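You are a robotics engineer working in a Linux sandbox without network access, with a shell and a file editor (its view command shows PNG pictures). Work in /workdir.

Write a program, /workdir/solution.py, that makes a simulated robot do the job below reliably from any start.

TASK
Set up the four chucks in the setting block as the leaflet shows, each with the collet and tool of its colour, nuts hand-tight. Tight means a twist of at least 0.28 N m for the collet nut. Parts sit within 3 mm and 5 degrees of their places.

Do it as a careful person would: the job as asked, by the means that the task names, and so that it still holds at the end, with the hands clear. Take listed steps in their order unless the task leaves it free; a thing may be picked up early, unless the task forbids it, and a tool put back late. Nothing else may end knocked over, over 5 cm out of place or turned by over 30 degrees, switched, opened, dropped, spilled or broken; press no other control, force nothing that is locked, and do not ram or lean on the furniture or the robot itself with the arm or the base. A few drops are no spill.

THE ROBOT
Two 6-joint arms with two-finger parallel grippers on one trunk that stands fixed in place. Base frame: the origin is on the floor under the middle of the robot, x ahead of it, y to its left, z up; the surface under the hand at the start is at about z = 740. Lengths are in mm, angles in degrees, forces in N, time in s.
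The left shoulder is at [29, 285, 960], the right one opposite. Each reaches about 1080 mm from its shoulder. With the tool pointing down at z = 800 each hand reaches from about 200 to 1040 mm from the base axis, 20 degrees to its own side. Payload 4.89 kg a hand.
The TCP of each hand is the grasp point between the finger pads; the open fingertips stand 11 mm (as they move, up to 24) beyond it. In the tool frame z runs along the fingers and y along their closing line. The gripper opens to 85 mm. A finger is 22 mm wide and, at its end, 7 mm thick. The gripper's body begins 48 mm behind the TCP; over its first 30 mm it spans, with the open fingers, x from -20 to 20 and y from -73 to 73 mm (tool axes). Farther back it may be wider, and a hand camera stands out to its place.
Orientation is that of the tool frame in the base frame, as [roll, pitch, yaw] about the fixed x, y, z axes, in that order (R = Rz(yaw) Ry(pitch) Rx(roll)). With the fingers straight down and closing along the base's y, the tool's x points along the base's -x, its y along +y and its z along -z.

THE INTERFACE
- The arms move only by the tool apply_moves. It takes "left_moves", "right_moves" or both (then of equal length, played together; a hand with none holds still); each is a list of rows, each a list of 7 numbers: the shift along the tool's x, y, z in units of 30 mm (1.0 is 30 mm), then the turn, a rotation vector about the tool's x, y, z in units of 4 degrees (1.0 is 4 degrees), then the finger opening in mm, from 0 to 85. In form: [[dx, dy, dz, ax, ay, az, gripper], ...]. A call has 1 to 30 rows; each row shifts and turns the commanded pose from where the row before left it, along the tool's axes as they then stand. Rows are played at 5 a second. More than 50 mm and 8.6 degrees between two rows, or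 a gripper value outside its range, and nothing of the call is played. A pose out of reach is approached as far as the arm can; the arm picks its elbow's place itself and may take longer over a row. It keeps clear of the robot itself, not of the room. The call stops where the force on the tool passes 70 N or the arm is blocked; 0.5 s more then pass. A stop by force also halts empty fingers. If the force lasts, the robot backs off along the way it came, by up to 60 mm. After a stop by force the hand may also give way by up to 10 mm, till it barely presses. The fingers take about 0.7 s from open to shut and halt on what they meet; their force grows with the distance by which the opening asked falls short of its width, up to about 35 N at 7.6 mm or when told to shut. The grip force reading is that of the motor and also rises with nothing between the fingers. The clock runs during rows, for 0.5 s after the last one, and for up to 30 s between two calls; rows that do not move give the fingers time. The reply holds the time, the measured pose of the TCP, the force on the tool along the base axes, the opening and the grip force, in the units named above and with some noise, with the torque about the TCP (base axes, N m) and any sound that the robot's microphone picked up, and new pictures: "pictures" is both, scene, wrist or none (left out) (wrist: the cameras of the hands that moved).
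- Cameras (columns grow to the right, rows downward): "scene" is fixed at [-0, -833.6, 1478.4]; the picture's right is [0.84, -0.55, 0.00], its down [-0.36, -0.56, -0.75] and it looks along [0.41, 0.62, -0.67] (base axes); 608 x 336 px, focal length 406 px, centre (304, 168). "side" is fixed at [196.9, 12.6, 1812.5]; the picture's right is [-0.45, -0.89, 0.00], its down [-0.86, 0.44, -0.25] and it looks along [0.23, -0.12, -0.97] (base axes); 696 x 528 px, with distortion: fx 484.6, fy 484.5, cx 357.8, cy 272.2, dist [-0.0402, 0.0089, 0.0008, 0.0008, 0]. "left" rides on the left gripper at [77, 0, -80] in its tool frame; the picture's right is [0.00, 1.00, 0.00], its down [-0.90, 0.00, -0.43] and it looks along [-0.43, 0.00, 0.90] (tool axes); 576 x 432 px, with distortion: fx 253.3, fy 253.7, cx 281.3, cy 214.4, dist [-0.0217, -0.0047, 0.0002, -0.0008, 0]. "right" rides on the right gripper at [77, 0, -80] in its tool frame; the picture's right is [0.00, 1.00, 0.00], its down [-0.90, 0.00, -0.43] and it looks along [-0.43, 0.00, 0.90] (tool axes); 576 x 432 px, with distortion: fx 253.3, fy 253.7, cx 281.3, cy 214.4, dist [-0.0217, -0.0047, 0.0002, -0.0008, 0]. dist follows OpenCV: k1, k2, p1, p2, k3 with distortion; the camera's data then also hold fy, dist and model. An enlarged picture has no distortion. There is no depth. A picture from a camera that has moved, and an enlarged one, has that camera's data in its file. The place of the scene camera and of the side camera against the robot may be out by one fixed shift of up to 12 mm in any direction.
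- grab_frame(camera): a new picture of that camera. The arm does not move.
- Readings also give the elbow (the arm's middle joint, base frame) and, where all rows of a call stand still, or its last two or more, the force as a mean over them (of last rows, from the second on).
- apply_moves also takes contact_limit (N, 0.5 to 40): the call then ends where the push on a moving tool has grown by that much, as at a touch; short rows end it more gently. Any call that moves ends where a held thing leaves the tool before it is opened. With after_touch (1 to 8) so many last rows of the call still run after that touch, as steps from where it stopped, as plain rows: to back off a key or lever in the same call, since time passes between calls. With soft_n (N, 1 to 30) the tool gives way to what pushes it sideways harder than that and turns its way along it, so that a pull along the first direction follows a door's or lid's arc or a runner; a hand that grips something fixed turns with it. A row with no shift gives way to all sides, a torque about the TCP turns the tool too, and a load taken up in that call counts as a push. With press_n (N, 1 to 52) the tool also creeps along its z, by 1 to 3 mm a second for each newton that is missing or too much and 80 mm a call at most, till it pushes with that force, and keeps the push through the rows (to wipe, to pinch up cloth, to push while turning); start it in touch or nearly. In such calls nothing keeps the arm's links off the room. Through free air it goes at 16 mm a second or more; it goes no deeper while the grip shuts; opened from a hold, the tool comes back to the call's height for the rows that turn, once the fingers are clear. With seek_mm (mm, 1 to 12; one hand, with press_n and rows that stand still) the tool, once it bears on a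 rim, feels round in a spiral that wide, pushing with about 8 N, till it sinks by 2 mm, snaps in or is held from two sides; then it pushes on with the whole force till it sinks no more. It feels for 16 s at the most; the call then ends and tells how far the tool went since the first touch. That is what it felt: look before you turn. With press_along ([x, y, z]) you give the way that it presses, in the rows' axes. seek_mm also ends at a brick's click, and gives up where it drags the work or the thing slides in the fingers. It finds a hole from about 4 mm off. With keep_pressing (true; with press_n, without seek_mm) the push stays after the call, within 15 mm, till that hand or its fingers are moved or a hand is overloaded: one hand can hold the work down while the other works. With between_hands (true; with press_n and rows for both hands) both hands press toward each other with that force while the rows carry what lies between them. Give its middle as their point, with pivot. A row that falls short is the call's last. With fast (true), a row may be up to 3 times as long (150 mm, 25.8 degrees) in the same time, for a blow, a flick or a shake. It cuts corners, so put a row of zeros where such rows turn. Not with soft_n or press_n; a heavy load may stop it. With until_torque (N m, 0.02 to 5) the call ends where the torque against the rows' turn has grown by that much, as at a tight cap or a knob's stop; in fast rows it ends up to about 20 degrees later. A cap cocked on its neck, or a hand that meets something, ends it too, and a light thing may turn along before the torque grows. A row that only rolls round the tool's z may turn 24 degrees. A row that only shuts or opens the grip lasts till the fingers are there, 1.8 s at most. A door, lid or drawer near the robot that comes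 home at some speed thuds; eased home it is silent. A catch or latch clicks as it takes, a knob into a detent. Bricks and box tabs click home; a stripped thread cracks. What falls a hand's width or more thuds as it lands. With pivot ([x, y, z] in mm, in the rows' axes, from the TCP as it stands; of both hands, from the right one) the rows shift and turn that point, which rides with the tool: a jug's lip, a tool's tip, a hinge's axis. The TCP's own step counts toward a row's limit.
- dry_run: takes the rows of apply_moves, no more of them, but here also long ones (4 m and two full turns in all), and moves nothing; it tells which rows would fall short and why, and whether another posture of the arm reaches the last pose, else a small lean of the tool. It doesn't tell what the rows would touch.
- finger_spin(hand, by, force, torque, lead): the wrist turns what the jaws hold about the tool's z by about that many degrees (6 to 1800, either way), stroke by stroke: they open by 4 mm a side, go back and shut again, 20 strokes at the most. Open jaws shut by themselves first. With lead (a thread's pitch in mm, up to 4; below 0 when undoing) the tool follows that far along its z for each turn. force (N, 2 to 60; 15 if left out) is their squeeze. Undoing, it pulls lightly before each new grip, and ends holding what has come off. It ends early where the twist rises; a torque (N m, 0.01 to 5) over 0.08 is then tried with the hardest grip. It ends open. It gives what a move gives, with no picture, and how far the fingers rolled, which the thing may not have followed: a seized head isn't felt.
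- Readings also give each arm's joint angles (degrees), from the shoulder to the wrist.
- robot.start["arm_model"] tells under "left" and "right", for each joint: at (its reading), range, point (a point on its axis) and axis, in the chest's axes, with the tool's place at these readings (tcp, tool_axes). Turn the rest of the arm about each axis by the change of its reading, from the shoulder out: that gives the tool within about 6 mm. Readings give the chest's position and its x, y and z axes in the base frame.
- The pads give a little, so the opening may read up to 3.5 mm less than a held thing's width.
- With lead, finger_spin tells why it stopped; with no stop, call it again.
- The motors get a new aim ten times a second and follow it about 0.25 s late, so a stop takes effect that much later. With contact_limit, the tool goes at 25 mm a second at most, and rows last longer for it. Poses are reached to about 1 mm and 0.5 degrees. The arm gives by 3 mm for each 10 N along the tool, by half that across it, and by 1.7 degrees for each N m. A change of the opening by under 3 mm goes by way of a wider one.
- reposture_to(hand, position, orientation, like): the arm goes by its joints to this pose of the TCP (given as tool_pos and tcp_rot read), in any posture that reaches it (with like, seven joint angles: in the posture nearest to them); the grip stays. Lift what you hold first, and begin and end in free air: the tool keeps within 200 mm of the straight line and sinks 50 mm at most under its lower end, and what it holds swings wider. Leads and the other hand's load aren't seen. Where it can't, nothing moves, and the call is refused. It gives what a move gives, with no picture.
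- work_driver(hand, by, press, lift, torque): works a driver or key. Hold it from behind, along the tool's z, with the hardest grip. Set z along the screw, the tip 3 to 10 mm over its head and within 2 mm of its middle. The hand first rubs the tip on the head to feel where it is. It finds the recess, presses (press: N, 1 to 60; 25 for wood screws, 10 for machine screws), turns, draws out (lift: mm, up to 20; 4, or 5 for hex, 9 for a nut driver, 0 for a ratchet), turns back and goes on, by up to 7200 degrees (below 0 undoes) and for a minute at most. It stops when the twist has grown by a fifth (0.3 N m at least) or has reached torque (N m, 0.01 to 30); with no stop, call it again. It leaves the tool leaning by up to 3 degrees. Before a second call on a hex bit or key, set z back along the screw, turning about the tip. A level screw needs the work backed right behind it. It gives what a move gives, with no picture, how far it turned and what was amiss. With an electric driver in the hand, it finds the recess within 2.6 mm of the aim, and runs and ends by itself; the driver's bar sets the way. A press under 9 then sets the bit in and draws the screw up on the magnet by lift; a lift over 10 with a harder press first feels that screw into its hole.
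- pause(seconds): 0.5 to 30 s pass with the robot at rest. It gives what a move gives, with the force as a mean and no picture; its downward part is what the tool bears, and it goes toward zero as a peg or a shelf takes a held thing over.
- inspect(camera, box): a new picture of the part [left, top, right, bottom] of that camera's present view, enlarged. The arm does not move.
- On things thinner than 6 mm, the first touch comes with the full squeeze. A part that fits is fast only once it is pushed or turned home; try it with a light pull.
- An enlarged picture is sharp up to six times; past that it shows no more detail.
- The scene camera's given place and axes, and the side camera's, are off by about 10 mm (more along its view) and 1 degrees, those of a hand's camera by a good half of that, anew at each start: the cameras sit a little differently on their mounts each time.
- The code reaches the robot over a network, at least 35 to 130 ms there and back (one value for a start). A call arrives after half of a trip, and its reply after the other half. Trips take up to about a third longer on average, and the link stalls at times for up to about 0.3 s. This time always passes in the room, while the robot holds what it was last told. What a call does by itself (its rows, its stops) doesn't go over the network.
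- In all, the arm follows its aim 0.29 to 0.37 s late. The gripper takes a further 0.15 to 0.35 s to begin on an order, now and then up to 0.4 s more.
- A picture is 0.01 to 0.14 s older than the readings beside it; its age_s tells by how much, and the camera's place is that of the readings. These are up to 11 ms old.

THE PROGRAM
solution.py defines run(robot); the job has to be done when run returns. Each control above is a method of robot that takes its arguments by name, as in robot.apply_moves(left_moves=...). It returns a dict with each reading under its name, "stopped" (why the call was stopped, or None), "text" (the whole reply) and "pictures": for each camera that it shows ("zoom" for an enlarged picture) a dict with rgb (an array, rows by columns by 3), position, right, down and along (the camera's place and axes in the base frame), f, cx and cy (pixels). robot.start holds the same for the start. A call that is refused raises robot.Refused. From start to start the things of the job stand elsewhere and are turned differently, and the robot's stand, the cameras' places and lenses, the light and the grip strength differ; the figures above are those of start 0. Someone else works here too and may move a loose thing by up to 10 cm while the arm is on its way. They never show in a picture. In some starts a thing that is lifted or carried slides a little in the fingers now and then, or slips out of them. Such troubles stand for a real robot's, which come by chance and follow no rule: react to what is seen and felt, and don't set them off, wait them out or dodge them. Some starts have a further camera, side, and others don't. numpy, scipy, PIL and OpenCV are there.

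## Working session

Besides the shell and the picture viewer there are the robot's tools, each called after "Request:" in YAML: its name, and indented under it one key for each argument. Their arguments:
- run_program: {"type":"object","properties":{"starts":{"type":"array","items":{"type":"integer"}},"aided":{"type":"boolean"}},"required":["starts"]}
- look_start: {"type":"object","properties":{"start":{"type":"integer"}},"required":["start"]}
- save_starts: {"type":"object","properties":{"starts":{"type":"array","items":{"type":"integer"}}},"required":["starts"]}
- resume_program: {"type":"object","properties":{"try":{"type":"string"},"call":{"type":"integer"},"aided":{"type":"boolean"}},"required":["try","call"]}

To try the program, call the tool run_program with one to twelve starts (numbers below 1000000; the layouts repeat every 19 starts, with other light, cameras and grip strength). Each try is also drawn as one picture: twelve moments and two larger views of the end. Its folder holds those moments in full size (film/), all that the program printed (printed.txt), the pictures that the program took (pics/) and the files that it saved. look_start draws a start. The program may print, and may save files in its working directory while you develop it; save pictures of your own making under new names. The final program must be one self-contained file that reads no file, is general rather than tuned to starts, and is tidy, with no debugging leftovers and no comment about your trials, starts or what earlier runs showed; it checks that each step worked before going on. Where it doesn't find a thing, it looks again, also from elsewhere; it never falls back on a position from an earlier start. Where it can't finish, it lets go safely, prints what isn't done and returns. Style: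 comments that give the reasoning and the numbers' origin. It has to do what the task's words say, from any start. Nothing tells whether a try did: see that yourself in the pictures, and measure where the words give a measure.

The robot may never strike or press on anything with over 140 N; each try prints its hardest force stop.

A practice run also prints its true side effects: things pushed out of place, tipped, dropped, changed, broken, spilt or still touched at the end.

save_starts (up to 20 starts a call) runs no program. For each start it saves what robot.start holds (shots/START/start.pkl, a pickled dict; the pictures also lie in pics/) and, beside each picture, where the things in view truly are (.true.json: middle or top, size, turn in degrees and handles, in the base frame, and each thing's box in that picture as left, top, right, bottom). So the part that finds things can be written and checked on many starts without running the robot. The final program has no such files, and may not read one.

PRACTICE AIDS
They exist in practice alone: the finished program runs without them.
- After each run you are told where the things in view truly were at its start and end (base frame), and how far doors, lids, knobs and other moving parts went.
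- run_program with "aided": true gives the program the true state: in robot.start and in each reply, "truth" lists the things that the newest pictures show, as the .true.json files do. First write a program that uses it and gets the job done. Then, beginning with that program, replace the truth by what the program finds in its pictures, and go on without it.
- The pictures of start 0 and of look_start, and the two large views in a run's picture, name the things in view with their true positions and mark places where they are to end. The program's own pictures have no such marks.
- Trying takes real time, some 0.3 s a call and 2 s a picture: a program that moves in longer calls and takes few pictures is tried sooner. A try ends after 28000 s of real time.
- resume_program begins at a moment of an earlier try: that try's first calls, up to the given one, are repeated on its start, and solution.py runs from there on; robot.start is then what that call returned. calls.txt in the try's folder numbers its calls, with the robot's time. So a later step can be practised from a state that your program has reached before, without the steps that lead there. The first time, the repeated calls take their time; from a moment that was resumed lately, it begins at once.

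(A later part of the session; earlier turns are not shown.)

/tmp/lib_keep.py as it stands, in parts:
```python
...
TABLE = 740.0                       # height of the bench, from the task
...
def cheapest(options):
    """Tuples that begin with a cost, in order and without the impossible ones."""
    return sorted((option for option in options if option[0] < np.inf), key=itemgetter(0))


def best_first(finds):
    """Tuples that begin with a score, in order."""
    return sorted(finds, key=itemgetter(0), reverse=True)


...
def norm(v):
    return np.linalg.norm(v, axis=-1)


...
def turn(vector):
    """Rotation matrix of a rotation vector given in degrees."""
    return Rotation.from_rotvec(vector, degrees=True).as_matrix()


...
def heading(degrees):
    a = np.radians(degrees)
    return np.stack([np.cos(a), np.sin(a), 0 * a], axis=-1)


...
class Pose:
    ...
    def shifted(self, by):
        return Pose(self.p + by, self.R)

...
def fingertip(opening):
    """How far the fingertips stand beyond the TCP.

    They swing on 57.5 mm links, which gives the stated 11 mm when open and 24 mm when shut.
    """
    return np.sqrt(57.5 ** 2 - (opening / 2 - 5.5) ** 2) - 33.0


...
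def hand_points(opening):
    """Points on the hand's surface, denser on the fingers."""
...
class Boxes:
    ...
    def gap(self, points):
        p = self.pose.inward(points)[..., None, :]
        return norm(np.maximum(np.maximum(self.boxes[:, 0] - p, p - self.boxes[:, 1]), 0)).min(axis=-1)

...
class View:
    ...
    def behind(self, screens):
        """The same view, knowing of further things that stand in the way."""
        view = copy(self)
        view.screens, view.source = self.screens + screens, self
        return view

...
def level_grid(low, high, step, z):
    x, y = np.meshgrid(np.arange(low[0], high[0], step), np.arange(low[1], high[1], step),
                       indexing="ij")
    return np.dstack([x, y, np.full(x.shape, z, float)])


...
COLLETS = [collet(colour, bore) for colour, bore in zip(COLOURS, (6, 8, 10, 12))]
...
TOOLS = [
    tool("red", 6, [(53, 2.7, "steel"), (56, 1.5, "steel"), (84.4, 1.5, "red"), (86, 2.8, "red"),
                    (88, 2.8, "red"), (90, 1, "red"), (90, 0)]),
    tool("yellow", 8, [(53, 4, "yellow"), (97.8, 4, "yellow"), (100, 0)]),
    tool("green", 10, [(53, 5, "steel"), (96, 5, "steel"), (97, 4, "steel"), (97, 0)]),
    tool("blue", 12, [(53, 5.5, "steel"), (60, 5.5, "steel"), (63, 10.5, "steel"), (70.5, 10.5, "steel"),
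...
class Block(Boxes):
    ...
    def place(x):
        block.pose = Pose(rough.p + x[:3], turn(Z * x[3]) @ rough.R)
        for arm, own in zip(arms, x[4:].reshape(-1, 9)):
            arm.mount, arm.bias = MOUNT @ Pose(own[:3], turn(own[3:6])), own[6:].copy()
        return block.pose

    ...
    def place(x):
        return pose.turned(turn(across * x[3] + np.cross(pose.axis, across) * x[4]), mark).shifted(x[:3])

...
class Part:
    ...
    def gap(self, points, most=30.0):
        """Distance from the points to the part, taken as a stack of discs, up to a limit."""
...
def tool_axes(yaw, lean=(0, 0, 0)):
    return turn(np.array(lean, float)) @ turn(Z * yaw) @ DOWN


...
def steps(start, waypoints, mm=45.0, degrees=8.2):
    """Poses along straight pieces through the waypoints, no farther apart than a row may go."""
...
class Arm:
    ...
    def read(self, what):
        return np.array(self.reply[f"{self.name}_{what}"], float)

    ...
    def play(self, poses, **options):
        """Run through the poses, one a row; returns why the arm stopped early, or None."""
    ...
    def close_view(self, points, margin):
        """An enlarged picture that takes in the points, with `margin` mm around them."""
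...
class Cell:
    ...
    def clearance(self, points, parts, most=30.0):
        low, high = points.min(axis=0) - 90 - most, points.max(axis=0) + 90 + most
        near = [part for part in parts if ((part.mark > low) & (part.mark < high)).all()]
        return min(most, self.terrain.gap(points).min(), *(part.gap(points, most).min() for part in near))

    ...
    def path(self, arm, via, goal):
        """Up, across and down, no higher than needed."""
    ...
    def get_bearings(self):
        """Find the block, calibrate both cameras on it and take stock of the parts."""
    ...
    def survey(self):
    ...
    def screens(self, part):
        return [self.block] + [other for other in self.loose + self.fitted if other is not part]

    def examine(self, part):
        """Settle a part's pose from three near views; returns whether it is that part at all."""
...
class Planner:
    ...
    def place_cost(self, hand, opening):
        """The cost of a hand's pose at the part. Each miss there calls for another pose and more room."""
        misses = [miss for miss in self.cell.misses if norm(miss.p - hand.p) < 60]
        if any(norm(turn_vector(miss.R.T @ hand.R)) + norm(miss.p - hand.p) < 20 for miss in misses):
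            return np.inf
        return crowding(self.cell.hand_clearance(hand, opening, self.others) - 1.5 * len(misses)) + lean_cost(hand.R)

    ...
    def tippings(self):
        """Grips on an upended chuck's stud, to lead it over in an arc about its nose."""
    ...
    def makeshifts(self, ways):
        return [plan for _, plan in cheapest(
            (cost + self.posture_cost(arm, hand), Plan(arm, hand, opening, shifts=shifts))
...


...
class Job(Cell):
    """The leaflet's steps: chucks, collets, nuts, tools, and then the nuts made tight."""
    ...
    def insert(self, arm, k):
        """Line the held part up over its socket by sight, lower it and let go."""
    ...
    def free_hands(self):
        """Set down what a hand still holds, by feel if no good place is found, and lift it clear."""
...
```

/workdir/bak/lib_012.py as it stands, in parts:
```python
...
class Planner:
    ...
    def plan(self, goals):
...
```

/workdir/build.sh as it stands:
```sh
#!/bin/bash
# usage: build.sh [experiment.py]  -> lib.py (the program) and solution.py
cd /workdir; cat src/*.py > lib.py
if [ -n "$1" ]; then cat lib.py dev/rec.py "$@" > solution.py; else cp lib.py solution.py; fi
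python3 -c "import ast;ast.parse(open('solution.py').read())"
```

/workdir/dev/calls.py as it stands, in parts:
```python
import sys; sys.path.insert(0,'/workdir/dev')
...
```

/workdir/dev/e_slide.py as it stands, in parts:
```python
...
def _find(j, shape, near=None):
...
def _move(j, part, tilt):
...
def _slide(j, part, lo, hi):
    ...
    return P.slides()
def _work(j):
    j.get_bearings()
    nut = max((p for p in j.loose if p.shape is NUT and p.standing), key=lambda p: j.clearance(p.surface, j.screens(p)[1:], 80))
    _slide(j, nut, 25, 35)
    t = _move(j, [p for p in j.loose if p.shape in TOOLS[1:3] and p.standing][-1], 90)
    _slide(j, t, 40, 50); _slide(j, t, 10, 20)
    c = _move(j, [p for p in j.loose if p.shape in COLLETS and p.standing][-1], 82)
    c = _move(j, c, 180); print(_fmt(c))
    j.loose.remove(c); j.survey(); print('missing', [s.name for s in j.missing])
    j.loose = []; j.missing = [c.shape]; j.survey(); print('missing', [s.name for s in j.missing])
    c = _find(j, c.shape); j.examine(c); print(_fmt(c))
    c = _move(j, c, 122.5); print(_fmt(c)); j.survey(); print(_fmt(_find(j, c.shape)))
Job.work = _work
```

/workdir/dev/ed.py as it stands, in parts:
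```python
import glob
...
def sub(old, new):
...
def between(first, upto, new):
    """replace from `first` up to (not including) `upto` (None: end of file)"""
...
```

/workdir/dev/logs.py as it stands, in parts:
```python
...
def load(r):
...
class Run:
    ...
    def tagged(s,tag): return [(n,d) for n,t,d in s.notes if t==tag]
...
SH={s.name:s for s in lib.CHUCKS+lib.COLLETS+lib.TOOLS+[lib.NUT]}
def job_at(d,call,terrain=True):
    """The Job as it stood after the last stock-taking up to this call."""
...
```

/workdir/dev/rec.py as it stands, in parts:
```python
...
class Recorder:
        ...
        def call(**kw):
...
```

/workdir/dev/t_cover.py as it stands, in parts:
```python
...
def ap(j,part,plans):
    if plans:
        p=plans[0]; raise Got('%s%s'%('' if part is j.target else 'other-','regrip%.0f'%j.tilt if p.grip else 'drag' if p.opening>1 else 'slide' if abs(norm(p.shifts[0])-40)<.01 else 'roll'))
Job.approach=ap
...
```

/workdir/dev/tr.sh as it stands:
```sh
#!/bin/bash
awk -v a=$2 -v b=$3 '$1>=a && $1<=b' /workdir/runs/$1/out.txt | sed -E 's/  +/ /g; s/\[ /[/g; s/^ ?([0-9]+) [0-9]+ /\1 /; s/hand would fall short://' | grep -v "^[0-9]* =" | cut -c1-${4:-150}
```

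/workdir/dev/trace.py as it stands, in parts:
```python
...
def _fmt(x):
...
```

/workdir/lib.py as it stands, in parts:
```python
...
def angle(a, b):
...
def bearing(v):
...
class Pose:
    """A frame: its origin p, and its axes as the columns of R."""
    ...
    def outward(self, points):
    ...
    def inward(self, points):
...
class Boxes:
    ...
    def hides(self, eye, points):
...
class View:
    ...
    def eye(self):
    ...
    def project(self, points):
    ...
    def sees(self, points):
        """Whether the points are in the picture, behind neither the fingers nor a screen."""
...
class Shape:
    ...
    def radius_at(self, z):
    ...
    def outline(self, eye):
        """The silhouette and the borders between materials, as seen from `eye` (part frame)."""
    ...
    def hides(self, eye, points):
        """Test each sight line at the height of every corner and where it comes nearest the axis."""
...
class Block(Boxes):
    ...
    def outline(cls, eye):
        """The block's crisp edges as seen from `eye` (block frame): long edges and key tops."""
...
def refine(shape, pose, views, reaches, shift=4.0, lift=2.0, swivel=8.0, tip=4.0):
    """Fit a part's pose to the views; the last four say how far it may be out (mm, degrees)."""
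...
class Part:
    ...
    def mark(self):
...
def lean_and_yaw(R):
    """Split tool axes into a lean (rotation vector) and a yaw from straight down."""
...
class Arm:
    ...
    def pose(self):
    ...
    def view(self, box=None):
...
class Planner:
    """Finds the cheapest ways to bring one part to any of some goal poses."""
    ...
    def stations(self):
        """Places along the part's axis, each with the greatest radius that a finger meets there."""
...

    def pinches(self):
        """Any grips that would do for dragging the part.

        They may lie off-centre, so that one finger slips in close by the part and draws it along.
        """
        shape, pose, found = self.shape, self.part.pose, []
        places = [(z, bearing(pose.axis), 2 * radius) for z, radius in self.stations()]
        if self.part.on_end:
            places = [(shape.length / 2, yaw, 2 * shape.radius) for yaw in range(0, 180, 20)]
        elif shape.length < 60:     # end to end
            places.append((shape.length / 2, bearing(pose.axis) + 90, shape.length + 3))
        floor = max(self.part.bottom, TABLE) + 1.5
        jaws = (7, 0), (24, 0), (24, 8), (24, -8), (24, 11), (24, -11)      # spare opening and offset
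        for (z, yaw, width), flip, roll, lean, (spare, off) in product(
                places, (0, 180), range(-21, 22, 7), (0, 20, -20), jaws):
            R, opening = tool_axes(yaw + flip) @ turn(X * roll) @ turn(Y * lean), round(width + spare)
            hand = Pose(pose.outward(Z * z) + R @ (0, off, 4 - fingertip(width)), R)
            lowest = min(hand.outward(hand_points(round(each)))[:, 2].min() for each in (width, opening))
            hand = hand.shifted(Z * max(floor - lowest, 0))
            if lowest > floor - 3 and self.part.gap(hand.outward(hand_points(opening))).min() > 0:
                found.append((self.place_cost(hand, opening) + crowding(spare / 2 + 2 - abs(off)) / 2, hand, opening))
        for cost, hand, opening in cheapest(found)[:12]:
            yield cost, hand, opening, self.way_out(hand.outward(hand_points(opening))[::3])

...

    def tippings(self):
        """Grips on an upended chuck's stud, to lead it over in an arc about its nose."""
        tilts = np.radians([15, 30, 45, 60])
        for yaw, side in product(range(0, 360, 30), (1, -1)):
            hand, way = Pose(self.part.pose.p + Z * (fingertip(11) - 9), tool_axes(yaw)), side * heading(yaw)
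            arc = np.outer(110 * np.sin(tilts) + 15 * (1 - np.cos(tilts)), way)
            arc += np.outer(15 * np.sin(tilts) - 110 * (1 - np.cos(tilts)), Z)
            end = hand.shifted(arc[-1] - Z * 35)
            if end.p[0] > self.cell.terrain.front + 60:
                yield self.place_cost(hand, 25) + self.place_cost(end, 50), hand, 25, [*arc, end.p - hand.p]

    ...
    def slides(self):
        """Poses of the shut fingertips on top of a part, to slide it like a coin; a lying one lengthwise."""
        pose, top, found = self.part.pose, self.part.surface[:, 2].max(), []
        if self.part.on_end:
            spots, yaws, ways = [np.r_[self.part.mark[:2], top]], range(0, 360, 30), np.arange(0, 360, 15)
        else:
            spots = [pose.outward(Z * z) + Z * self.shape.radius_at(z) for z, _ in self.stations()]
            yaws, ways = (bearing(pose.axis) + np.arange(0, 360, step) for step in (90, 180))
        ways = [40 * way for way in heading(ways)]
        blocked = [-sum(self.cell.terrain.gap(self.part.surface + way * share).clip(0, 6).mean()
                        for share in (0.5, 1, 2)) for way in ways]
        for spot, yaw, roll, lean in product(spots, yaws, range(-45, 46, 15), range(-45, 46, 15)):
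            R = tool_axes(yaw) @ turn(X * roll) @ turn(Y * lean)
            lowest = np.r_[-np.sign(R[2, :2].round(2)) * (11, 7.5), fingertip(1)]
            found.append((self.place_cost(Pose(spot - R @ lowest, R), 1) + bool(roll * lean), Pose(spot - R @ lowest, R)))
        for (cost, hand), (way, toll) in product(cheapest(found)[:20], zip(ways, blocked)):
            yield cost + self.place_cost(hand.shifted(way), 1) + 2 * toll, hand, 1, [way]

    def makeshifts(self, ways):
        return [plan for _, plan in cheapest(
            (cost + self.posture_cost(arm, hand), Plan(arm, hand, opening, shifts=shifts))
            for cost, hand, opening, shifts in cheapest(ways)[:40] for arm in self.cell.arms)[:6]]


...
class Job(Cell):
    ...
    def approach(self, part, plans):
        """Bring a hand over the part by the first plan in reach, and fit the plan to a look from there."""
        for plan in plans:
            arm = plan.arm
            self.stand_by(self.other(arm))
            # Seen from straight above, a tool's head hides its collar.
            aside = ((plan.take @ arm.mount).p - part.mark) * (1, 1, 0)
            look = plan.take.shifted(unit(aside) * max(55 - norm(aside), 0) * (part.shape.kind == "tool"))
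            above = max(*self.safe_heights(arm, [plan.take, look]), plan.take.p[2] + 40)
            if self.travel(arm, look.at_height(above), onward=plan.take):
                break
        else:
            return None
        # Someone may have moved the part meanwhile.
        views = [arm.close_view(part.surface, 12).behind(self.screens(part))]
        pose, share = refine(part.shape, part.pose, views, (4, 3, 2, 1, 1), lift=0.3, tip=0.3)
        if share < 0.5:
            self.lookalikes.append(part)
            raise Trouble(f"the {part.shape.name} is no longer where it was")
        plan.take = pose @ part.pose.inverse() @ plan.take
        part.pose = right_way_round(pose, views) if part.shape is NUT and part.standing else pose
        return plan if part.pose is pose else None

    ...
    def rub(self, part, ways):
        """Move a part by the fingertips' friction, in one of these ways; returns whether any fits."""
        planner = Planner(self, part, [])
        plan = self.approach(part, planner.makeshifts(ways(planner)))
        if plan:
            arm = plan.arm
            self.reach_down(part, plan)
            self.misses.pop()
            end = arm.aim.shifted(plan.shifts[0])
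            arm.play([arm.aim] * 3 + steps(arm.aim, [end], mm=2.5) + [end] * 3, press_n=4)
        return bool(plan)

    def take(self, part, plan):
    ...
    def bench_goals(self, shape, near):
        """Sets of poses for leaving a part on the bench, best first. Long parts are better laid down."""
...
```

```bash
cd /workdir && dev/tr.sh 020_start0 135 165 200; dev/tr.sh 020_start4 150 245 200 | grep -v "fit\|orient"; cat /tmp/c1.txt | grep -v direct
```

```text
135 fit nut ([430.6 -216.6 739.6] t0.3@-100, 0.97)
135 orient nut [437.9 -213.5 752.6] (, , ) -> (0.93, [430.6 -216.7 763.9] l0@-88 y-0) 
135 fit nut ([430.5 -216.6 739.6] t0.4@-74, 0.96)
135 plans -> (Plan(right [488.6 -527. 806.8] l45@-90 y90 o28), Plan(right [499.2 -513.3 806.8] l45@15 y-165 o28), Plan(right [499.5 -516.1 806.8] l45@0 y-0 o28)) 
138 fit yellow tool ([489.5 -516.7 742.9] t0.2@55, 0.84)
138 take <yellow tool [489.5 -516.7 742.9] t0.2@55> Plan(right [489.6 -527.5 806.9] l45@-90 y90 o28)
138 reach_down <yellow tool [489.5 -516.7 742.9] t0.2@55> Plan(right [489.6 -527.5 806.9] l45@-90 y90 o28)
140 feel_to right 808.93 5 -> False [489.9 -527.7 809.6] l45@-90 y90 
141 feel_to right 806.93 4 1.50 -> False [489.7 -527.7 806.1] l45@-90 y90 
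143 put_down right
146 feel_to right 762.21 3 3 -> True [385.8 -335.2 753. ] t89.9@60 
148 examine <yellow tool [385.7 -335.2 753. ] t89.9@60>
157 fit yellow tool ([384.4 -333.4 760.2] l81@-124 y56, 0.50)
157 orient yellow tool [409.1 -294.6 753.1] (, , ) -> (0.91, [390.1 -337.8 745.6] t90.0@60) 
157 fit yellow tool ([390.1 -337.8 745.6] t90.0@60, 0.85)
157 rub <yellow tool [390.1 -337.8 745.6] t90.0@60> 
160 fit yellow tool ([390.1 -337.8 745.6] t90.0@60, 0.00)
160 !! rub Trouble('the yellow tool is no longer where it was')
162 END cpu 28 wall 304
151 examine <yellow tool [268.6 250. 754.3] t90.1@-0>
151 park right
162 rub <yellow tool [268.9 245.3 746.7] t90.1@0> 
162 examine <yellow tool [260.6 214.4 746.7] t90.1@0>
171 examine <yellow tool [277.5 272.3 743.5] t86.2@-35>
180 rub <yellow tool [269.1 245.2 746.4] t90.1@0> 
185 reach_down <yellow tool [269.7 245.1 746.4] t90.1@0> Plan(left [271.4 245.1 776.7] l15@0 y0 o1)
187 feel_to left 782.63 5 -> False [270.9 245.1 783.8] l15@-1 y0 
188 feel_to left 778.67 5 -> False [270.9 245.1 778.2] l15@-1 y0 
189 feel_to left 776.67 4 1.50 -> False [271. 245.2 777.3] l15@-1 y0 
191 examine <yellow tool [237.7 245. 746.4] t90.1@0>
200 examine <yellow tool [269.1 245.4 746.5] t90.3@-0>
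209 plans -> [4] 
210 objection left [440.8 -245.6 785.5] l45@-165 y15 left  row 14, 18, 19 (row 14: the arm would meet the other arm; short by 19.0 mm and 3.0 degrees; no clear posture reaches the last pose from here;
210 park right
213 objection left [440.8 -245.6 785.5] l45@-165 y15 left  row 14, 18, 19 (row 14: the arm would meet the other arm; short by 30.0 mm and 4.0 degrees; no clear posture reaches the last pose from here;
214 objection left [440.8 -245.6 785.5] l45@-165 y15 left  row 14, 18, 19 (row 14: the arm would meet the other arm; short by 18.0 mm and 3.0 degrees; no clear posture reaches the last pose from here;
219 take <blue collet [452. -242.8 740.8] t0.1@37> Plan(right [446.7 -252. 785.5] l45@-120 y-120 o40)
219 reach_down <blue collet [452. -242.8 740.8] t0.1@37> Plan(right [446.7 -252. 785.5] l45@-120 y-120 o40)
221 feel_to right 801.56 5 -> False [447.6 -252.2 803.3] l45@-120 y-120 
223 feel_to right 787.47 5 -> False [446.7 -251.7 788. ] l45@-120 y-120 
224 feel_to right 785.47 4 1.50 -> False [446.4 -251.6 785.3] l45@-120 y-120 
226 put_down right
229 feel_to right 763.61 3 3 -> True [448.9 3.2 749.7] t82.2@-120 
231 examine <blue collet [448.9 3.2 749.7] t82.2@-120>
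234 park left
242 plans -> () 
242 take <blue collet [449.3 3.1 748.8] t83.2@-119> None
242 !! take AttributeError("'NoneType' object has no attribute 'arm'")
242 Traceback (most recent call last):
242 END cpu 37 wall 443
247 1 tool drag blue 3 t86@45 [ -60. -158.] gap 1 6s
247 2 tool drag red 0 t94@-63 [ -70. -129.] gap 12 7s
247 5 nut other-regrip86 None 3 t0@0 [-56. -63.] gap 0 6s
247 6 collet other-regrip0 green 2 t82@-81 [-141.   32.] gap 91 5s
247 10 tool drag yellow 1 t86@-113 [-74. -61.] gap 14 8s
248 1 tool drag red 0 t94@176 [-105. -189.] gap 1 6s
248 3 collet regrip128 yellow 1 t82@61 [-63.  41.] gap 14 3s
248 4 collet regrip82 red 0 t82@130 [ -13. -192.] gap 6 5s
248 5 nut regrip90 None 1 t180@-103 [-186.  113.] gap 76 15s
248 6 chuck other-regrip76 blue 3 t76@-35 [-98. -33.] gap 33 9s
248 8 nut regrip90 None 3 t180@-167 [-85. -15.] gap 26 12s
248 13 nut regrip90 None 2 t180@121 [-132.  -36.] gap 73 15s
249 1 chuck other-regrip0 green 2 t76@-76 [-75. 108.] gap 17 6s
249 2 collet regrip82 green 2 t180@-75 [-240. -421.] gap 26 13s
249 3 tool drag blue 3 t86@43 [-59. -92.] gap 0 7s
249 4 collet regrip82 green 2 t180@-93 [-219. -386.] gap 31 12s
249 7 tool roll green 2 t94@96 [-61. -79.] gap 15 5s
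249 8 chuck other-regrip0 blue 3 t90@-49 [-87. -97.] gap 24 5s
249 9 tool roll blue 3 t86@95 [-46.  89.] gap 0 6s
249 10 tool drag blue 3 t86@-22 [-65. -63.] gap 1 7s
250 0 collet drag green 2 t82@84 [-210. -155.] gap 1 8s
250 1 collet drag red 0 t82@6 [-47. 127.] gap 1 7s
250 3 chuck roll blue 3 t90@93 [-59. -10.] gap 1 10s
250 4 nut regrip90 None 0 t180@-124 [-13. 240.] gap 1 4s
250 5 chuck other-regrip0 green 2 t102@-108 [-117.  -46.] gap 53 7s
250 7 collet regrip128 red 0 t180@-22 [-91.  38.] gap 40 11s
250 8 nut regrip90 None 3 t180@-62 [-130. -166.] gap 14 12s
251 0 collet other-regrip0 red 0 t82@-113 [-128.  -35.] gap 72 4s
251 3 nut other-regrip86 None 1 t90@162 [-54.  20.] gap 1 4s
251 4 collet drag red 0 t82@-136 [-151. -156.] gap 1 8s
251 7 chuck drag green 2 t102@-128 [63. 94.] gap 1 7s
251 8 chuck other-regrip0 blue 3 t102@53 [-107.  -63.] gap 15 11s
251 9 nut regrip90 None 0 t180@-146 [-135.  -78.] gap 49 17s
251 11 collet regrip82 red 0 t180@-141 [-61. -98.] gap 11 5s
252 2 tool drag green 2 t94@-3 [ -40. -162.] gap 0 6s
252 6 tool regrip86 green 2 t94@128 [ -21. -180.] gap 0 2s
252 7 nut drag None 1 t180@-109 [ -55. -145.] gap 0 21s
252 11 nut regrip90 None 0 t180@48 [-105.  -41.] gap 46 13s
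253 1 chuck drag green 2 t102@47 [-67. -41.] gap 3 10s
253 2 chuck roll red 0 t102@-13 [-57. 181.] gap 0 7s
253 3 tool drag green 2 t94@127 [ -65. -202.] gap 1 5s
253 6 tool drag yellow 1 t94@10 [ -77. -187.] gap 0 4s
253 7 tool roll red 0 t86@96 [ -68. -238.] gap 1 4s
253 9 tool regrip86 red 0 t94@77 [ -23. -327.] gap 43 2s
253 13 collet other-regrip86 red 0 t82@-65 [-47.  26.] gap 1 10s
254 0 collet other-regrip0 red 0 t82@-43 [-98. -90.] gap 48 3s
254 3 collet drag yellow 1 t180@-6 [ -50. -180.] gap 1 19s
254 5 nut regrip90 None 3 t180@177 [-146.  -66.] gap 60 20s
254 6 tool roll blue 3 t86@102 [-55. -76.] gap 3 6s
254 7 tool NONE yellow 1 t86@-76 [ 59. -17.] gap 6 8s
254 12 tool other-regrip86 red 0 t86@-5 [ -93. -166.] gap 13 4s
255 0 collet regrip82 red 0 t180@54 [  -3. -219.] gap 31 8s
255 4 chuck drag yellow 1 t102@-155 [ -5. 254.] gap 1 5s
255 6 chuck drag blue 3 t90@-39 [-65. -25.] gap 1 8s
255 8 chuck roll yellow 1 t76@86 [59. 27.] gap 1 5s
```

```bash
cd /workdir && python3 dev/calls.py 020_start4 186 191 | cut -c1-300; python3 dev/calls.py 020_start4 118 126 | cut -c1-300; python3 dev/calls.py 020_start0 157 161 | cut -c1-300; python3 dev/pics.py 020_start0 160 020_start4 185 121; python3 - <<'E'
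import sys;sys.path.insert(0,'/workdir/dev')
from logs import *
L=load('/workdir/runs/020_start4')
for n,name,kw,o in L:
    if name!='note' and 'press_n' in kw: print(n,name,o.get('stopped'),o['text'][:1000]); 
E
```

```text
186 t234.3 l 4 [-0.7 -0.1 -0.2] [ 0.  0. -0.] 1 -> [270.  244.4 815.9] y0 F [ 0.4 -0.5  0.2] Mz -0.01 o 0.0 16.1  
187 t236.4 l 7 [-8.6  0.  31.9] [0. 0. 0.] 1 5 -> [270.9 245.  784. ] y0 F [ 0.3  0.1 -0.6] Mz 0.01 o 0.0 16.2  
188 t237.6 l 2 [-1.3  0.   4.9] [0. 0. 0.] 1 5 -> [270.9 245.  778.4] y0 F [ 0.4 -0.2  1. ] Mz 0.02 o 0.0 15.9  
189 t238.8 l 2 [-0.4  0.   1.5] [0. 0. 0.] 1 4 -> [271.  245.1 777.5] y0 F [0.2 0.9 0.4] Mz 0.01 o 0.0 16.5  
190 t243.9 l 22 [38.6  0.  10.4] [0. 0. 0.] 1 4 -> [227.1 245.  761.4] y0 F [-0.1 -0.3  0.5] Mz 0.0 o 0.0 15.8  
191 t245.7 l 5 [ 18.1   0.4 -67.6] [0. 0. 0.] 1 -> [227.5 245.2 831.3] y0 F [ 0.9 -0.6 -0.3] Mz 0.02 o 0.0 16.8  
118 t119.6 r 10 [ -0.6  84.7 347.2] [-11.   13.1  59.6] 85 -> [ 374.5 -187.4  828.9] y0 F [ 0.1  1.2 -0.4] Mz 0.0 o 85.3 0.0  
120 t122.2 r 4 [-0.2  0.2  0.1] [ 0. -0.  0.] 1 -> [ 374.5 -187.4  828.9] y0 F [-0.6  0.4  0.5] Mz 0.01 o 0.0 15.0  
121 t124.6 r 8 [  0.  -18.   31.2] [0. 0. 0.] 1 5 -> [ 373.7 -186.1  794.7] y0 F [ 0.2  0.4 -0.4] Mz 0.0 o 0.0 14.6  
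122 t125.8 r 2 [-0.4 -1.2 -0.7] [0. 0. 0.] 1 -> [ 374.2 -187.8  794.7] y0 F [0.6 1.2 0.1] Mz 0.03 o 0.0 15.1  
123 t126.7 r 1 [ 0.  -1.5  2.6] [0. 0. 0.] 1 5 -> [ 374.3 -187.7  791.5] y0 F [ 0.4 -0.3 -0.3] Mz 0.03 o 0.0 15.4  
124 t127.9 r 2 [ 0.  -0.9  1.6] [0. 0. 0.] 1 4 -> [ 373.6 -188.5  790.4] y0 F [-0.4  0.2  0.3] Mz 0.02 o 0.0 15.0  
125 t133.0 r 22 [ 10.4 -33.5 -19.3] [0. 0. 0.] 1 4 -> [ 365.3 -223.6  787.5] y0 F [0.7 3.8 9.9] Mz -0.06 o 0.0 15.3  
126 t134.8 r 5 [ -0.1  35.3 -60.4] [0. 0. 0.] 1 -> [ 364.2 -223.3  855.6] y0 F [ 0.  -0.1  0.2] Mz 0.03 o 0.0 15.0  
159 t186.0 r 20 [-45.7  25.6  65.9] [  29.4   16.6 -131.3] 85 -> [ 436.1 -253.   815.4] y60 F [-0.3  0.4  0.2] Mz -0.01 o 85.0 0.0  
125 apply_moves None t: 133.0
left_tool_pos: [364.7, 64.1, 1110.9]
left_tcp_rot: [179.9, 31.8, 125.1]
left_force: [-0.8, 0.1, 0.3]
left_mean force: [0.15, 0.22, 0.22]
left_moment: [0.01, 0.04, 0.03]
left_opening: 85.3
left_grasp_force: 0.1
left_joint angles: [24.4, -21.5, 0.0, 124.2, 130.8, 74.6, -26.6]
left_elbow: [-84.5, 477.5, 1354.3]
right_tool_pos: [365.3, -223.6, 787.5]
right_tcp_rot: [149.7, 0.1, 180.0]
right_force: [0.7, 3.8, 9.9]
right_mean force: [1.04, 3.87, 10.95]
right_moment: [0.15, 0.03, -0.06]
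right_opening: 0.0
right_grasp_force: 15.3
right_joint angles: [-11.6, 8.4, 0.0, 153.4, 155.2, 60.4, -13.4]
right_elbow: [123.1, -427.1, 1380.3]
right joints allow a turn about the tool's z of: [180.0, -160.0]
chest position: [-0.2, 0.2, 960.2]
chest axes: [[1.0, 0.0, 0.0001], [0.0, 1.0, -0.0001], [-0.0001, 0.0001, 1.0]]
190 apply_moves None t: 243.9
left_tool_pos: [227.1, 245.0, 761.4]
left_tcp_rot: [179.7, -15.0, -179.8]
left_force: [-0.1, -0.3, 0.5]
left_mean force: [0.11, 0.04, -0.24]
left_moment: [0.02, 0.0, 0.0]
left_opening: 0.0
left_grasp_force: 15.8
left_joint angles: [9.9, 1.9, 0.0, 156.3, 143.3, 87.7, 9.8]
left_elbow: [70.7, 410.8, 1384.9]
right_tool_pos: [366.0, -404.1, 1109.3]
right_tcp_rot: [-179.7, 31.6, -124.8]
right_force: [-0.3, 0.0, -0.7]
right_mean force: [0.08, 0.07, -0.07]
right_moment: [0.01, 0.01, -0.01]
right_opening: 84.9
right_grasp_force: 0.1
right_joint angles: [-53.3, -40.8, 0.0, 123.1, 71.6, 60.1, -111.3]
right_elbow: [-103.6, -191.7, 1284.2]
left joints allow a turn about the tool's z of: [180.0, -160.0]
chest position: [-0.1, 0.1, 960.2]
chest axes: [[1.0, 0.0, 0.0], [0.0, 1.0, 0.0], [0.0, 0.0, 1.0]]
```

View /workdir/v/p.png

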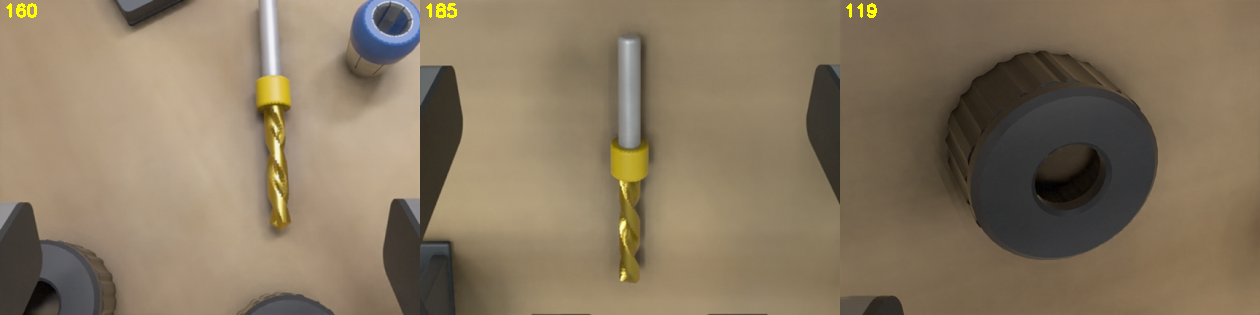

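```bash
cd /workdir && cat > /tmp/a.py <<'E'
import sys;sys.path.insert(0,'dev')
from logs import *
from lib import *
r,j=job_at('020_start0',160,False)
d=[d for n,d in r.tagged('fit') if n==160][0]; pose=Pose(d['p'],d['R']); sh=SH['yellow tool']
v=r.view(160); print(v.eye.p,v.eye.axis,v.f,v.middle,v.opening,pose.inward(v.eye.p))
ol=sh.outline(pose.inward(v.eye.p)); P=pose.outward(ol.points); print(len(P),v.sees(P).mean(),v.project(P).mean(0))
for s in [j.block]+j.loose: print(s.hides(v.eye.p,P).mean(),end=' ')
print(refine(sh,pose,[v],(4,3,2,1,1),lift=.3,tip=.3)[1])
E
python3 /tmp/a.py
```

```text
[ 435.93 -247.25  930.69] [-0.18 -0.29 -0.94] 666.7 [311.2 150.7] 85.0 [ -86.94 -163.39  101.45]
127 1.0 [287.35 200.27]
0.0 0.0 0.0 0.0 0.0 0.0 0.0 0.0 0.0 0.0 0.0 0.0 0.0 0.0 0.0 0.0 0.0 0.0
```

```bash
cd /workdir && cat > /tmp/e.py <<'E'
import sys; sys.path.insert(0,'/workdir/dev')
from ed import *
between('''        for cost, hand, opening in cheapest(found)[:12]:''','''    def tippings(self''','''        ways = [length * way for length in (45, 80, 130) for way in heading(np.arange(0, 360, 15))]
        for cost, hand, opening in cheapest(found)[:12]:
            fingers = hand.outward(hand_points(opening))[::3]
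            way = max(ways, key=lambda way: self.room(way, fingers))
            yield cost, hand, opening, [Z * 4, way + Z * 4, way + Z * (TABLE - self.part.bottom)]

''')
sub('''    def pinches(self):''','''    def room(self, way, fingers=np.zeros((0, 3))):
        """The worth of a shift of the part and the fingers: a short, clear way to an open place."""
        surface, drop = self.part.surface[::3], Z * (self.part.bottom - TABLE)
        points = np.vstack([surface + Z * 5, fingers])
        on_way = sum(self.cell.clearance(points + way * share, self.others, 8) for share in (0.1, 0.3, 0.5, 0.75))
        edge = (surface + way)[:, 0].min() - self.cell.terrain.front
        return 3 * on_way + self.cell.clearance(points + way - drop, self.others, 50) + min(edge, 70) - norm(way) / 8

    def pinches(self):''')
between('''        ways = [40 * way for way in heading(ways)]''','''    def makeshifts(self''','''        for spot, yaw, roll, lean in product(spots, yaws, range(-45, 46, 15), range(-45, 46, 15)):
            R = tool_axes(yaw) @ turn(X * roll) @ turn(Y * lean)
            lowest = np.r_[-np.sign(R[2, :2].round(2)) * (11, 7.5), fingertip(1)]
            hand = Pose(spot - R @ lowest, R)
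            found.append((self.place_cost(hand, 1) + bool(roll * lean), hand))      # a corner holds worst
        ways = best_first((max(self.room(way * length) for length in (60, 130, 220)), way) for way in heading(ways))
        for (cost, hand), (worth, way), run in product(cheapest(found)[:20], ways[:len(ways) // 2], (35, 70)):
            yield cost + self.place_cost(hand.shifted(run * way), 1) - (worth + run) / 10, hand, 1, [run * way]

''')
sub('''            arm.play([arm.aim] * 3 + steps(arm.aim, [end], mm=2.5) + [end] * 3, press_n=4)
''','''            # The part may rock under the fingers, so the push gets 1.6 s to build up. All in one call.
            arm.play([arm.aim] * 8 + steps(arm.aim, [end], mm=max(2.5, norm(plan.shifts[0]) / 18)) + [end] * 3, press_n=4)
''')
sub('''        # Someone may have moved the part meanwhile.
        views = [arm.close_view(part.surface, 12).behind(self.screens(part))]
''','''        # Someone may have moved the part meanwhile. If it is hidden from here, the fingers will tell.
        views = [arm.close_view(part.surface, 12).behind(self.screens(part))]
        if views[0].sees(part.surface[abs(part.shape.surface[:, 2] - part.shape.mark_height) < 6]).mean() < 0.3:
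            return plan
''')
E
python3 /tmp/e.py; ./build.sh; sed -i "s/abs(norm(p.shifts\[0\])-40)<.01/round(norm(p.shifts[0]),2) in (35,70)/" dev/t_cover.py; python3 - <<'E'
import re
s=open('/workdir/dev/e_slide.py').read()
i=s.index('def _work')
s=s[:i]+'''def _work(j):
    j.get_bearings()
    Job.open_bench = np.array([430, 250, 746.]); Job.free_spot = lambda j, near: _spot(j)
    for f in (_tool, _collet):
        try: f(j)
        except Exception: print(traceback.format_exc()[-400:]); j.free_hands(); j.survey()
def _spot(j):
    spots = level_grid((380, -500), (600, 400), 15, 746).reshape(-1, 3)
    room = np.min([j.terrain.gap(spots) * 1.3] + [norm((spots[:, None] - p.surface[::3])[..., :2]).min(axis=1) for p in j.loose], axis=0)
    return spots[np.argmax(np.minimum(room, 130) - abs(spots[:, 1]) / 30 - abs(spots[:, 0] - 480) / 10)]
def _tool(j):
    t = _move(j, [p for p in j.loose if p.shape in TOOLS[2:3]][-1], 90)
    j.survey(); t = _find(j, t.shape); j.examine(t)
    _slide(j, t, 10, 20); _slide(j, t, 40, 43); _slide(j, t, 44, 46)
def _collet(j):
    c = _move(j, [p for p in j.loose if p.shape in COLLETS and p.standing][-1], 82)
    j.survey(); c = _find(j, c.shape); j.examine(c)
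    c = _move(j, c, 170); print(_fmt(c))
    j.loose.remove(c); j.survey(); print('missing', [s.name for s in j.missing])
    j.loose = [p for p in j.loose if p.shape is not c.shape]; j.missing = [c.shape]; j.survey(); print('missing', [s.name for s in j.missing])
    c = _find(j, c.shape); j.examine(c); print(_fmt(c))
    c = _move(j, c, 128); print(_fmt(c)); j.survey(); print(_fmt(_find(j, c.shape)))
Job.work = _work
'''
open('/workdir/dev/e_slide.py','w').write(s)
E
./build.sh dev/trace.py dev/e_slide.py; cat /tmp/c1.txt | awk '{print $3,$4}' | sort | uniq -c; grep NONE /tmp/c1.txt
```

```text
     20 chuck direct
      6 chuck drag
      4 chuck other-regrip0
      1 chuck other-regrip76
      3 chuck roll
     22 collet direct
      4 collet drag
      4 collet other-regrip0
      1 collet other-regrip86
      2 collet regrip128
      7 collet regrip82
      1 collet roll
     18 nut direct
      1 nut drag
      2 nut other-regrip86
      1 nut regrip180
     12 nut regrip90
      1 tool NONE
     17 tool direct
     11 tool drag
      1 tool other-regrip86
      2 tool regrip86
      4 tool roll
254 7 tool NONE yellow 1 t86@-76 [ 59. -17.] gap 6 8s
```

Request:
run_program:
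  starts: [2,4]

```text
start 2: the program ran to its end; ended at 943 s after 729 calls; force stops 0; side effects: none; picture: runs/021_start2/film.png
truly, at the start (base frame, mm): red-ringed chuck middle [304.0, 235.0, 797.0], turned 10.0 degrees; red collet middle [288.0, -217.0, 757.0], turned 69.0 degrees; red-collared touch stylus middle [440.0, -408.0, 788.0], turned -90.0 degrees; yellow-ringed chuck middle [325.0, 30.0, 797.0], turned 178.0 degrees; yellow collet middle [311.0, -135.0, 757.0], turned -23.0 degrees; yellow-collared twist drill middle [440.0, -366.0, 793.0], turned -90.0 degrees; green-ringed chuck middle [467.0, 75.0, 760.0], turned -171.0 degrees; green collet middle [308.0, -463.0, 757.0], turned -135.0 degrees; green-collared reamer middle [440.0, -282.0, 791.0], turned -90.0 degrees; blue-ringed chuck middle [440.0, -114.0, 763.0], turned 33.0 degrees; blue collet middle [579.0, -363.0, 757.0], turned 118.0 degrees; blue-collared countersink middle [452.0, -40.0, 780.0], turned 71.0 degrees; collet nut middle [424.0, 22.0, 752.0], turned -65.0 degrees; collet nut middle [567.0, 215.0, 752.0], turned 162.0 degrees; collet nut middle [366.0, -120.0, 752.0], turned -88.0 degrees; collet nut middle [435.0, -211.0, 752.0], turned -133.0 degrees
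truly, at the end (base frame, mm): red-ringed chuck middle [304.0, 235.0, 797.0], turned 10.0 degrees; red collet middle [288.0, -217.0, 757.0], turned 69.0 degrees; red-collared touch stylus middle [440.0, -408.0, 788.0], turned -90.0 degrees; yellow-ringed chuck middle [325.0, 30.0, 797.0], turned 178.0 degrees; yellow collet middle [311.0, -135.0, 757.0], turned -23.0 degrees; yellow-collared twist drill middle [440.0, -366.0, 793.0], turned -90.0 degrees; green-ringed chuck middle [467.0, 75.0, 760.0], turned -171.0 degrees; green collet middle [308.0, -463.0, 757.0], turned -135.0 degrees; green-collared reamer middle [609.0, 315.0, 748.0], turned -133.0 degrees; blue-ringed chuck middle [440.0, -114.0, 763.0], turned 33.0 degrees; blue collet middle [463.0, 376.0, 751.0], turned 56.0 degrees; blue-collared countersink middle [452.0, -40.0, 780.0], turned 71.0 degrees; collet nut middle [424.0, 22.0, 752.0], turned -65.0 degrees; collet nut middle [567.0, 215.0, 752.0], turned 162.0 degrees; collet nut middle [366.0, -120.0, 752.0], turned -88.0 degrees; collet nut middle [435.0, -211.0, 752.0], turned -133.0 degrees
Plan(left [449.7 410.4 778.4] l15@-30 y-30 o1)
slide green tool 10 20 True True asked [ 60.2 -35.8  -0. ] went [ 60.7 -34.9  -0. ] <green tool [508.6 376.3 747.2] t90.3@-30>
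Plan(left [555.3 346.3 781.7] l41@-79 y-128 o1)
slide green tool 40 43 True True asked [ 60.5 -35.2  -0. ] went [ 3.5 -5.7  0.3] <green tool [512.2 370.8 747.3] t90.1@-31>
Plan(left [562.  341.9 780.2] l45@-30 y-30 o1)
slide green tool 44 46 True True asked [ 60.3 -35.5  -0. ] went [ 55.9 -30.9  -0.4] <green tool [574.  347.9 746.8] t89.9@-43>
<blue collet [ 579.8 -348.9  773.1] l0@-166 y-180>
missing ['blue collet']
missing []
<blue collet [ 579.8 -348.9  773.2] l1@-138 y-94>
<blue collet [477.5 368.4 748.5] t83.0@151>
<blue collet [476.8 368.4 748.8] t83.4@150>
T1 (red): not done: chuck, collet, nut, tool, tightening
T2 (yellow): not done: chuck, collet, nut, tool, tightening
T3 (green): not done: chuck, collet, nut, tool, tightening
T4 (blue): not done: chuck, collet, nut, tool, tightening

start 4: the program ran to its end; ended at 568 s after 461 calls; force stops 0; side effects: none; picture: runs/021_start4/film.png
truly, at the start (base frame, mm): red-ringed chuck middle [562.0, 214.0, 797.0], turned 126.0 degrees; red collet middle [420.0, -327.0, 757.0], turned -12.0 degrees; red-collared touch stylus middle [440.0, -508.0, 788.0], turned -90.0 degrees; yellow-ringed chuck middle [295.0, 53.0, 797.0], turned 122.0 degrees; yellow collet middle [506.0, -425.0, 757.0], turned -13.0 degrees; yellow-collared twist drill middle [440.0, -466.0, 793.0], turned -90.0 degrees; green-ringed chuck middle [573.0, 51.0, 797.0], turned 67.0 degrees; green collet middle [273.0, -284.0, 757.0], turned 150.0 degrees; green-collared reamer middle [440.0, -382.0, 791.0], turned -90.0 degrees; blue-ringed chuck middle [345.0, -26.0, 760.0], turned 9.0 degrees; blue collet middle [452.0, -243.0, 757.0], turned -170.0 degrees; blue-collared countersink middle [443.0, -175.0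, 780.0], turned 128.0 degrees; collet nut middle [339.0, -98.0, 752.0], turned 20.0 degrees; collet nut middle [375.0, -182.0, 752.0], turned 57.0 degrees; collet nut middle [296.0, -207.0, 752.0], turned -132.0 degrees; collet nut middle [425.0, -95.0, 752.0], turned -168.0 degrees
truly, at the end (base frame, mm): red-ringed chuck middle [562.0, 214.0, 797.0], turned 126.0 degrees; red collet middle [420.0, -327.0, 757.0], turned -12.0 degrees; red-collared touch stylus middle [440.0, -508.0, 788.0], turned -90.0 degrees; yellow-ringed chuck middle [295.0, 53.0, 797.0], turned 122.0 degrees; yellow collet middle [506.0, -425.0, 757.0], turned -13.0 degrees; yellow-collared twist drill middle [440.0, -466.0, 793.0], turned -90.0 degrees; green-ringed chuck middle [573.0, 51.0, 797.0], turned 67.0 degrees; green collet middle [273.0, -284.0, 757.0], turned 150.0 degrees; green-collared reamer middle [448.0, 301.0, 748.0], turned -29.0 degrees; blue-ringed chuck middle [345.0, -26.0, 760.0], turned 9.0 degrees; blue collet middle [598.0, -495.0, 751.0], turned -39.0 degrees; blue-collared countersink middle [443.0, -175.0, 780.0], turned 128.0 degrees; collet nut middle [339.0, -98.0, 752.0], turned 20.0 degrees; collet nut middle [375.0, -182.0, 752.0], turned 57.0 degrees; collet nut middle [296.0, -207.0, 752.0], turned -132.0 degrees; collet nut middle [425.0, -95.0, 752.0], turned -168.0 degrees
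Plan(left [465.2 339.7 778.5] l15@-29 y-29 o1)
slide green tool 10 20 True True asked [-34.3 -61.   -0. ] went [-33.8 -59.2   0.2] <green tool [468.7 338.9 747.7] t90.1@-119>
Plan(left [457.9 334.1 779.3] l41@-160 y69 o1)
slide green tool 40 43 True True asked [34.4 61.   0. ] went [ 0.2  0.1 -0. ] <green tool [468.4 339.4 747.6] t90.0@-119>
Plan(left [459.4 323.2 775. ] l45@-119 y-29 o1)
slide green tool 44 46 True True asked [33.6 61.4  0. ] went [2.7 4.2 0.3] <green tool [471.1 343.6 747.9] t90.0@-119>
 j.approach(part, Planner(j, part, goals).plans()); j.take(part, plan)
                                                              ~~~~~~^^^^^^^^^^^^
  File "solution.py", line 2259, in g
    try: r = f(*a, **k)
             ~^^^^^^^^^
  File "solution.py", line 1842, in take
    arm, shape = plan.arm, part.shape
                 ^^^^^^^^
AttributeError: 'NoneType' object has no attribute 'arm'

T1 (red): not done: chuck, collet, nut, tool, tightening
T2 (yellow): not done: chuck, collet, nut, tool, tightening
T3 (green): not done: chuck, collet, nut, tool, tightening
T4 (blue): not done: chuck, collet, nut, tool, tightening
```

```bash
cd /workdir && cat > /tmp/e.py <<'E'
import sys; sys.path.insert(0,'/workdir/dev')
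from ed import *
between('''    def slides(self):''','''    def makeshifts(self''','''    def slides(self):
        """Poses of the shut fingertips on top of a part, to slide it like a coin; a lying one lengthwise."""
        part, pose, found = self.part, self.part.pose, []
        # Places to touch, with z along the surface's normal and x the way in which the hand may lean.
        if part.on_end:
            ways = heading(np.arange(0, 360, 15))
            top = np.r_[part.mark[:2], part.surface[:, 2].max()]
            places = [Pose(top, turn(Z * yaw)) for yaw in range(0, 180, 15)]
        else:
            ways = heading(bearing(pose.axis) + np.array([0, 180]))
            places = [Pose(pose.outward(Z * z), turn(Z * bearing(pose.axis)) @ turn(X * roll))
                      @ Pose(Z * self.shape.radius_at(z)) for z, _ in self.stations() for roll in range(-22, 23, 11)]
        # The tips' face or an edge holds, a corner does not. Past 30 degrees, a finger's back would touch.
        for place, yaw, lean in product(places, range(0, 360, 90), range(-45, 46, 15)):
            if abs(lean) <= 30 or yaw % 180 == 0:
                R = tool_axes(yaw, Y * lean)
                hand = place @ Pose(R @ np.r_[np.sign(R[2, :2].round(2)) * (11, 7.5), -fingertip(1)], R)
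                found.append((self.place_cost(hand, 1) + angle(place.axis, Z) / 10, hand))
        ways = best_first((max(self.room(way * length) for length in (60, 130, 220)), way) for way in ways)
        for (cost, hand), (worth, way), run in product(cheapest(found)[:20], ways[:len(ways) // 2], (35, 70)):
            yield cost + self.place_cost(hand.shifted(run * way), 1) - (worth + run) / 10, hand, 1, [run * way]

''')
E
python3 /tmp/e.py; ./build.sh; cat > /tmp/a.py <<'E'
import sys;sys.path.insert(0,'dev')
from logs import *
from lib import *
import time
f=lambda x:'l%.0f@%.0f y%.0f'%(angle(x.axis,-Z),bearing(-x.axis),lean_and_yaw(x.R)[1])
for d,c,xy in (('019_start256',1620,(574,-200)),('019_start250',1500,(423,-68)),('019_start258',1504,(485,-100)),('019_start251',1329,(406,-256))):
    r,j=job_at(d,c); p=min(j.loose,key=lambda q:norm(q.mark[:2]-xy)); print(d,p.shape.name,p.pose.p,p.pose.axis)
    if '258' in d: p.pose=Pose([482.4,-161.5,745.7],turn(Z*92)@turn(Y*86.5))
    P=Planner(j,p,j.bench_goals(p.shape,j.open_bench)[-2])
    for name,g in (('plans',P.plans),('pinch',lambda:P.makeshifts(P.pinches())),('slide',lambda:P.makeshifts(P.slides()))):
        t=time.time();ps=g()
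        print('  ',name,'%.0fs'%(time.time()-t),len(ps),*[(q.arm.name,f(q.take),q.opening,'g%.1f'%j.clearance(q.take.outward(hand_points(q.opening)),P.others),q.shifts and q.shifts[-1].round()) for q in ps[:3]])
E
python3 /tmp/a.py; awk 'length>120{print FILENAME": "FNR": "length}' src/*.py; python3 -m pyflakes lib.py; python3 -m flake8 --version; python3 - <<'E'
import ast,re,collections
s=open('/workdir/lib.py').read(); t=ast.parse(s)
names=collections.Counter(re.findall(r'[A-Za-z_]\w*',re.sub(r'#.*','',s)))
for n in ast.walk(t):
    if isinstance(n,(ast.FunctionDef,ast.ClassDef)) and names[n.name]<2: print('unused def',n.name)
    if isinstance(n,ast.Name) and isinstance(n.ctx,ast.Store) and names[n.id]<2: print('unused name',n.id,n.lineno)
    if isinstance(n,ast.Attribute) and isinstance(n.ctx,ast.Store) and names[n.attr]<2: print('unused attr',n.attr,n.lineno)
    if isinstance(n,ast.alias) and names[n.asname or n.name]<2: print('unused import',n.name)
    if isinstance(n,ast.FunctionDef):
        st={x.id for x in ast.walk(n) if isinstance(x,ast.Name) and isinstance(x.ctx,ast.Store)}|{a.arg for a in n.args.args}
        ld={x.id for x in ast.walk(n) if isinstance(x,ast.Name) and isinstance(x.ctx,ast.Load)}
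        if st-ld-{'_','self'}: print('unused local',n.name,st-ld-{'_','self'})
E
```

```text
019_start256 green tool [ 574.31 -250.1   747.13] [-0.02  1.    0.02]
   plans 1s 0
   pinch 1s 0
   slide 1s 6 ('right', 'l32@-107 y4', 1, 'g1.9', array([  2., -70.,   0.])) ('right', 'l49@-109 y-79', 1, 'g2.9', array([  2., -70.,   0.])) ('right', 'l49@-109 y101', 1, 'g2.9', array([  2., -70.,   0.]))
019_start250 nut [423.27 -68.66 739.46] [0. 0. 1.]
   plans 2s 0
   pinch 3s 6 ('right', 'l21@-161 y-1', 66, 'g6.2', array([-92., -92.,   1.])) ('left', 'l21@-161 y-1', 66, 'g6.2', array([-92., -92.,   1.])) ('right', 'l21@-161 y-1', 66, 'g3.2', array([-69., -40.,   1.]))
   slide 1s 6 ('left', 'l30@-180 y-90', 1, 'g5.9', array([-68., -18.,   0.])) ('right', 'l30@-120 y-30', 1, 'g4.6', array([-68., -18.,   0.])) ('right', 'l30@-120 y-30', 1, 'g4.6', array([-61., -35.,   0.]))
019_start258 blue tool [ 487.03 -160.27  744.42] [-0.12  0.99  0.09]
   plans 1s 0
   pinch 1s 0
   slide 1s 6 ('right', 'l22@-178 y2', 1, 'g7.8', array([-2., 70.,  0.])) ('right', 'l26@-142 y5', 1, 'g8.0', array([-2., 70.,  0.])) ('right', 'l26@146 y-1', 1, 'g8.0', array([-2., 70.,  0.]))
019_start251 blue collet [ 418.9  -259.73  773.13] [ 0. -0. -1.]
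   plans 1s 6 ('left', 'l30@150 y150', 40, 'g11.0', None) ('right', 'l30@-90 y-90', 40, 'g8.8', None) ('left', 'l30@-105 y-105', 40, 'g15.6', None)
   pinch 6s 6 ('right', 'l0@-180 y20', 50, 'g28.0', array([-23., -39.,   1.])) ('right', 'l7@-70 y20', 50, 'g28.9', array([-45.,   0.,   1.])) ('right', 'l0@-180 y40', 50, 'g26.4', array([-45.,   0.,   1.]))
   slide 2s 6 ('right', 'l0@-180 y0', 1, 'g30.0', array([-70.,   0.,   0.])) ('right', 'l0@-180 y-0', 1, 'g30.0', array([-70.,   0.,   0.])) ('right', 'l0@-180 y15', 1, 'g30.0', array([-70.,   0.,   0.]))
src/25_colour.py: 41: 122
src/70_plan.py: 252: 122
src/80_job.py: 100: 122
src/80_job.py: 255: 123
unused def __matmul__
python3.13: No module named pyflakes
python3.13: No module named flake8
```

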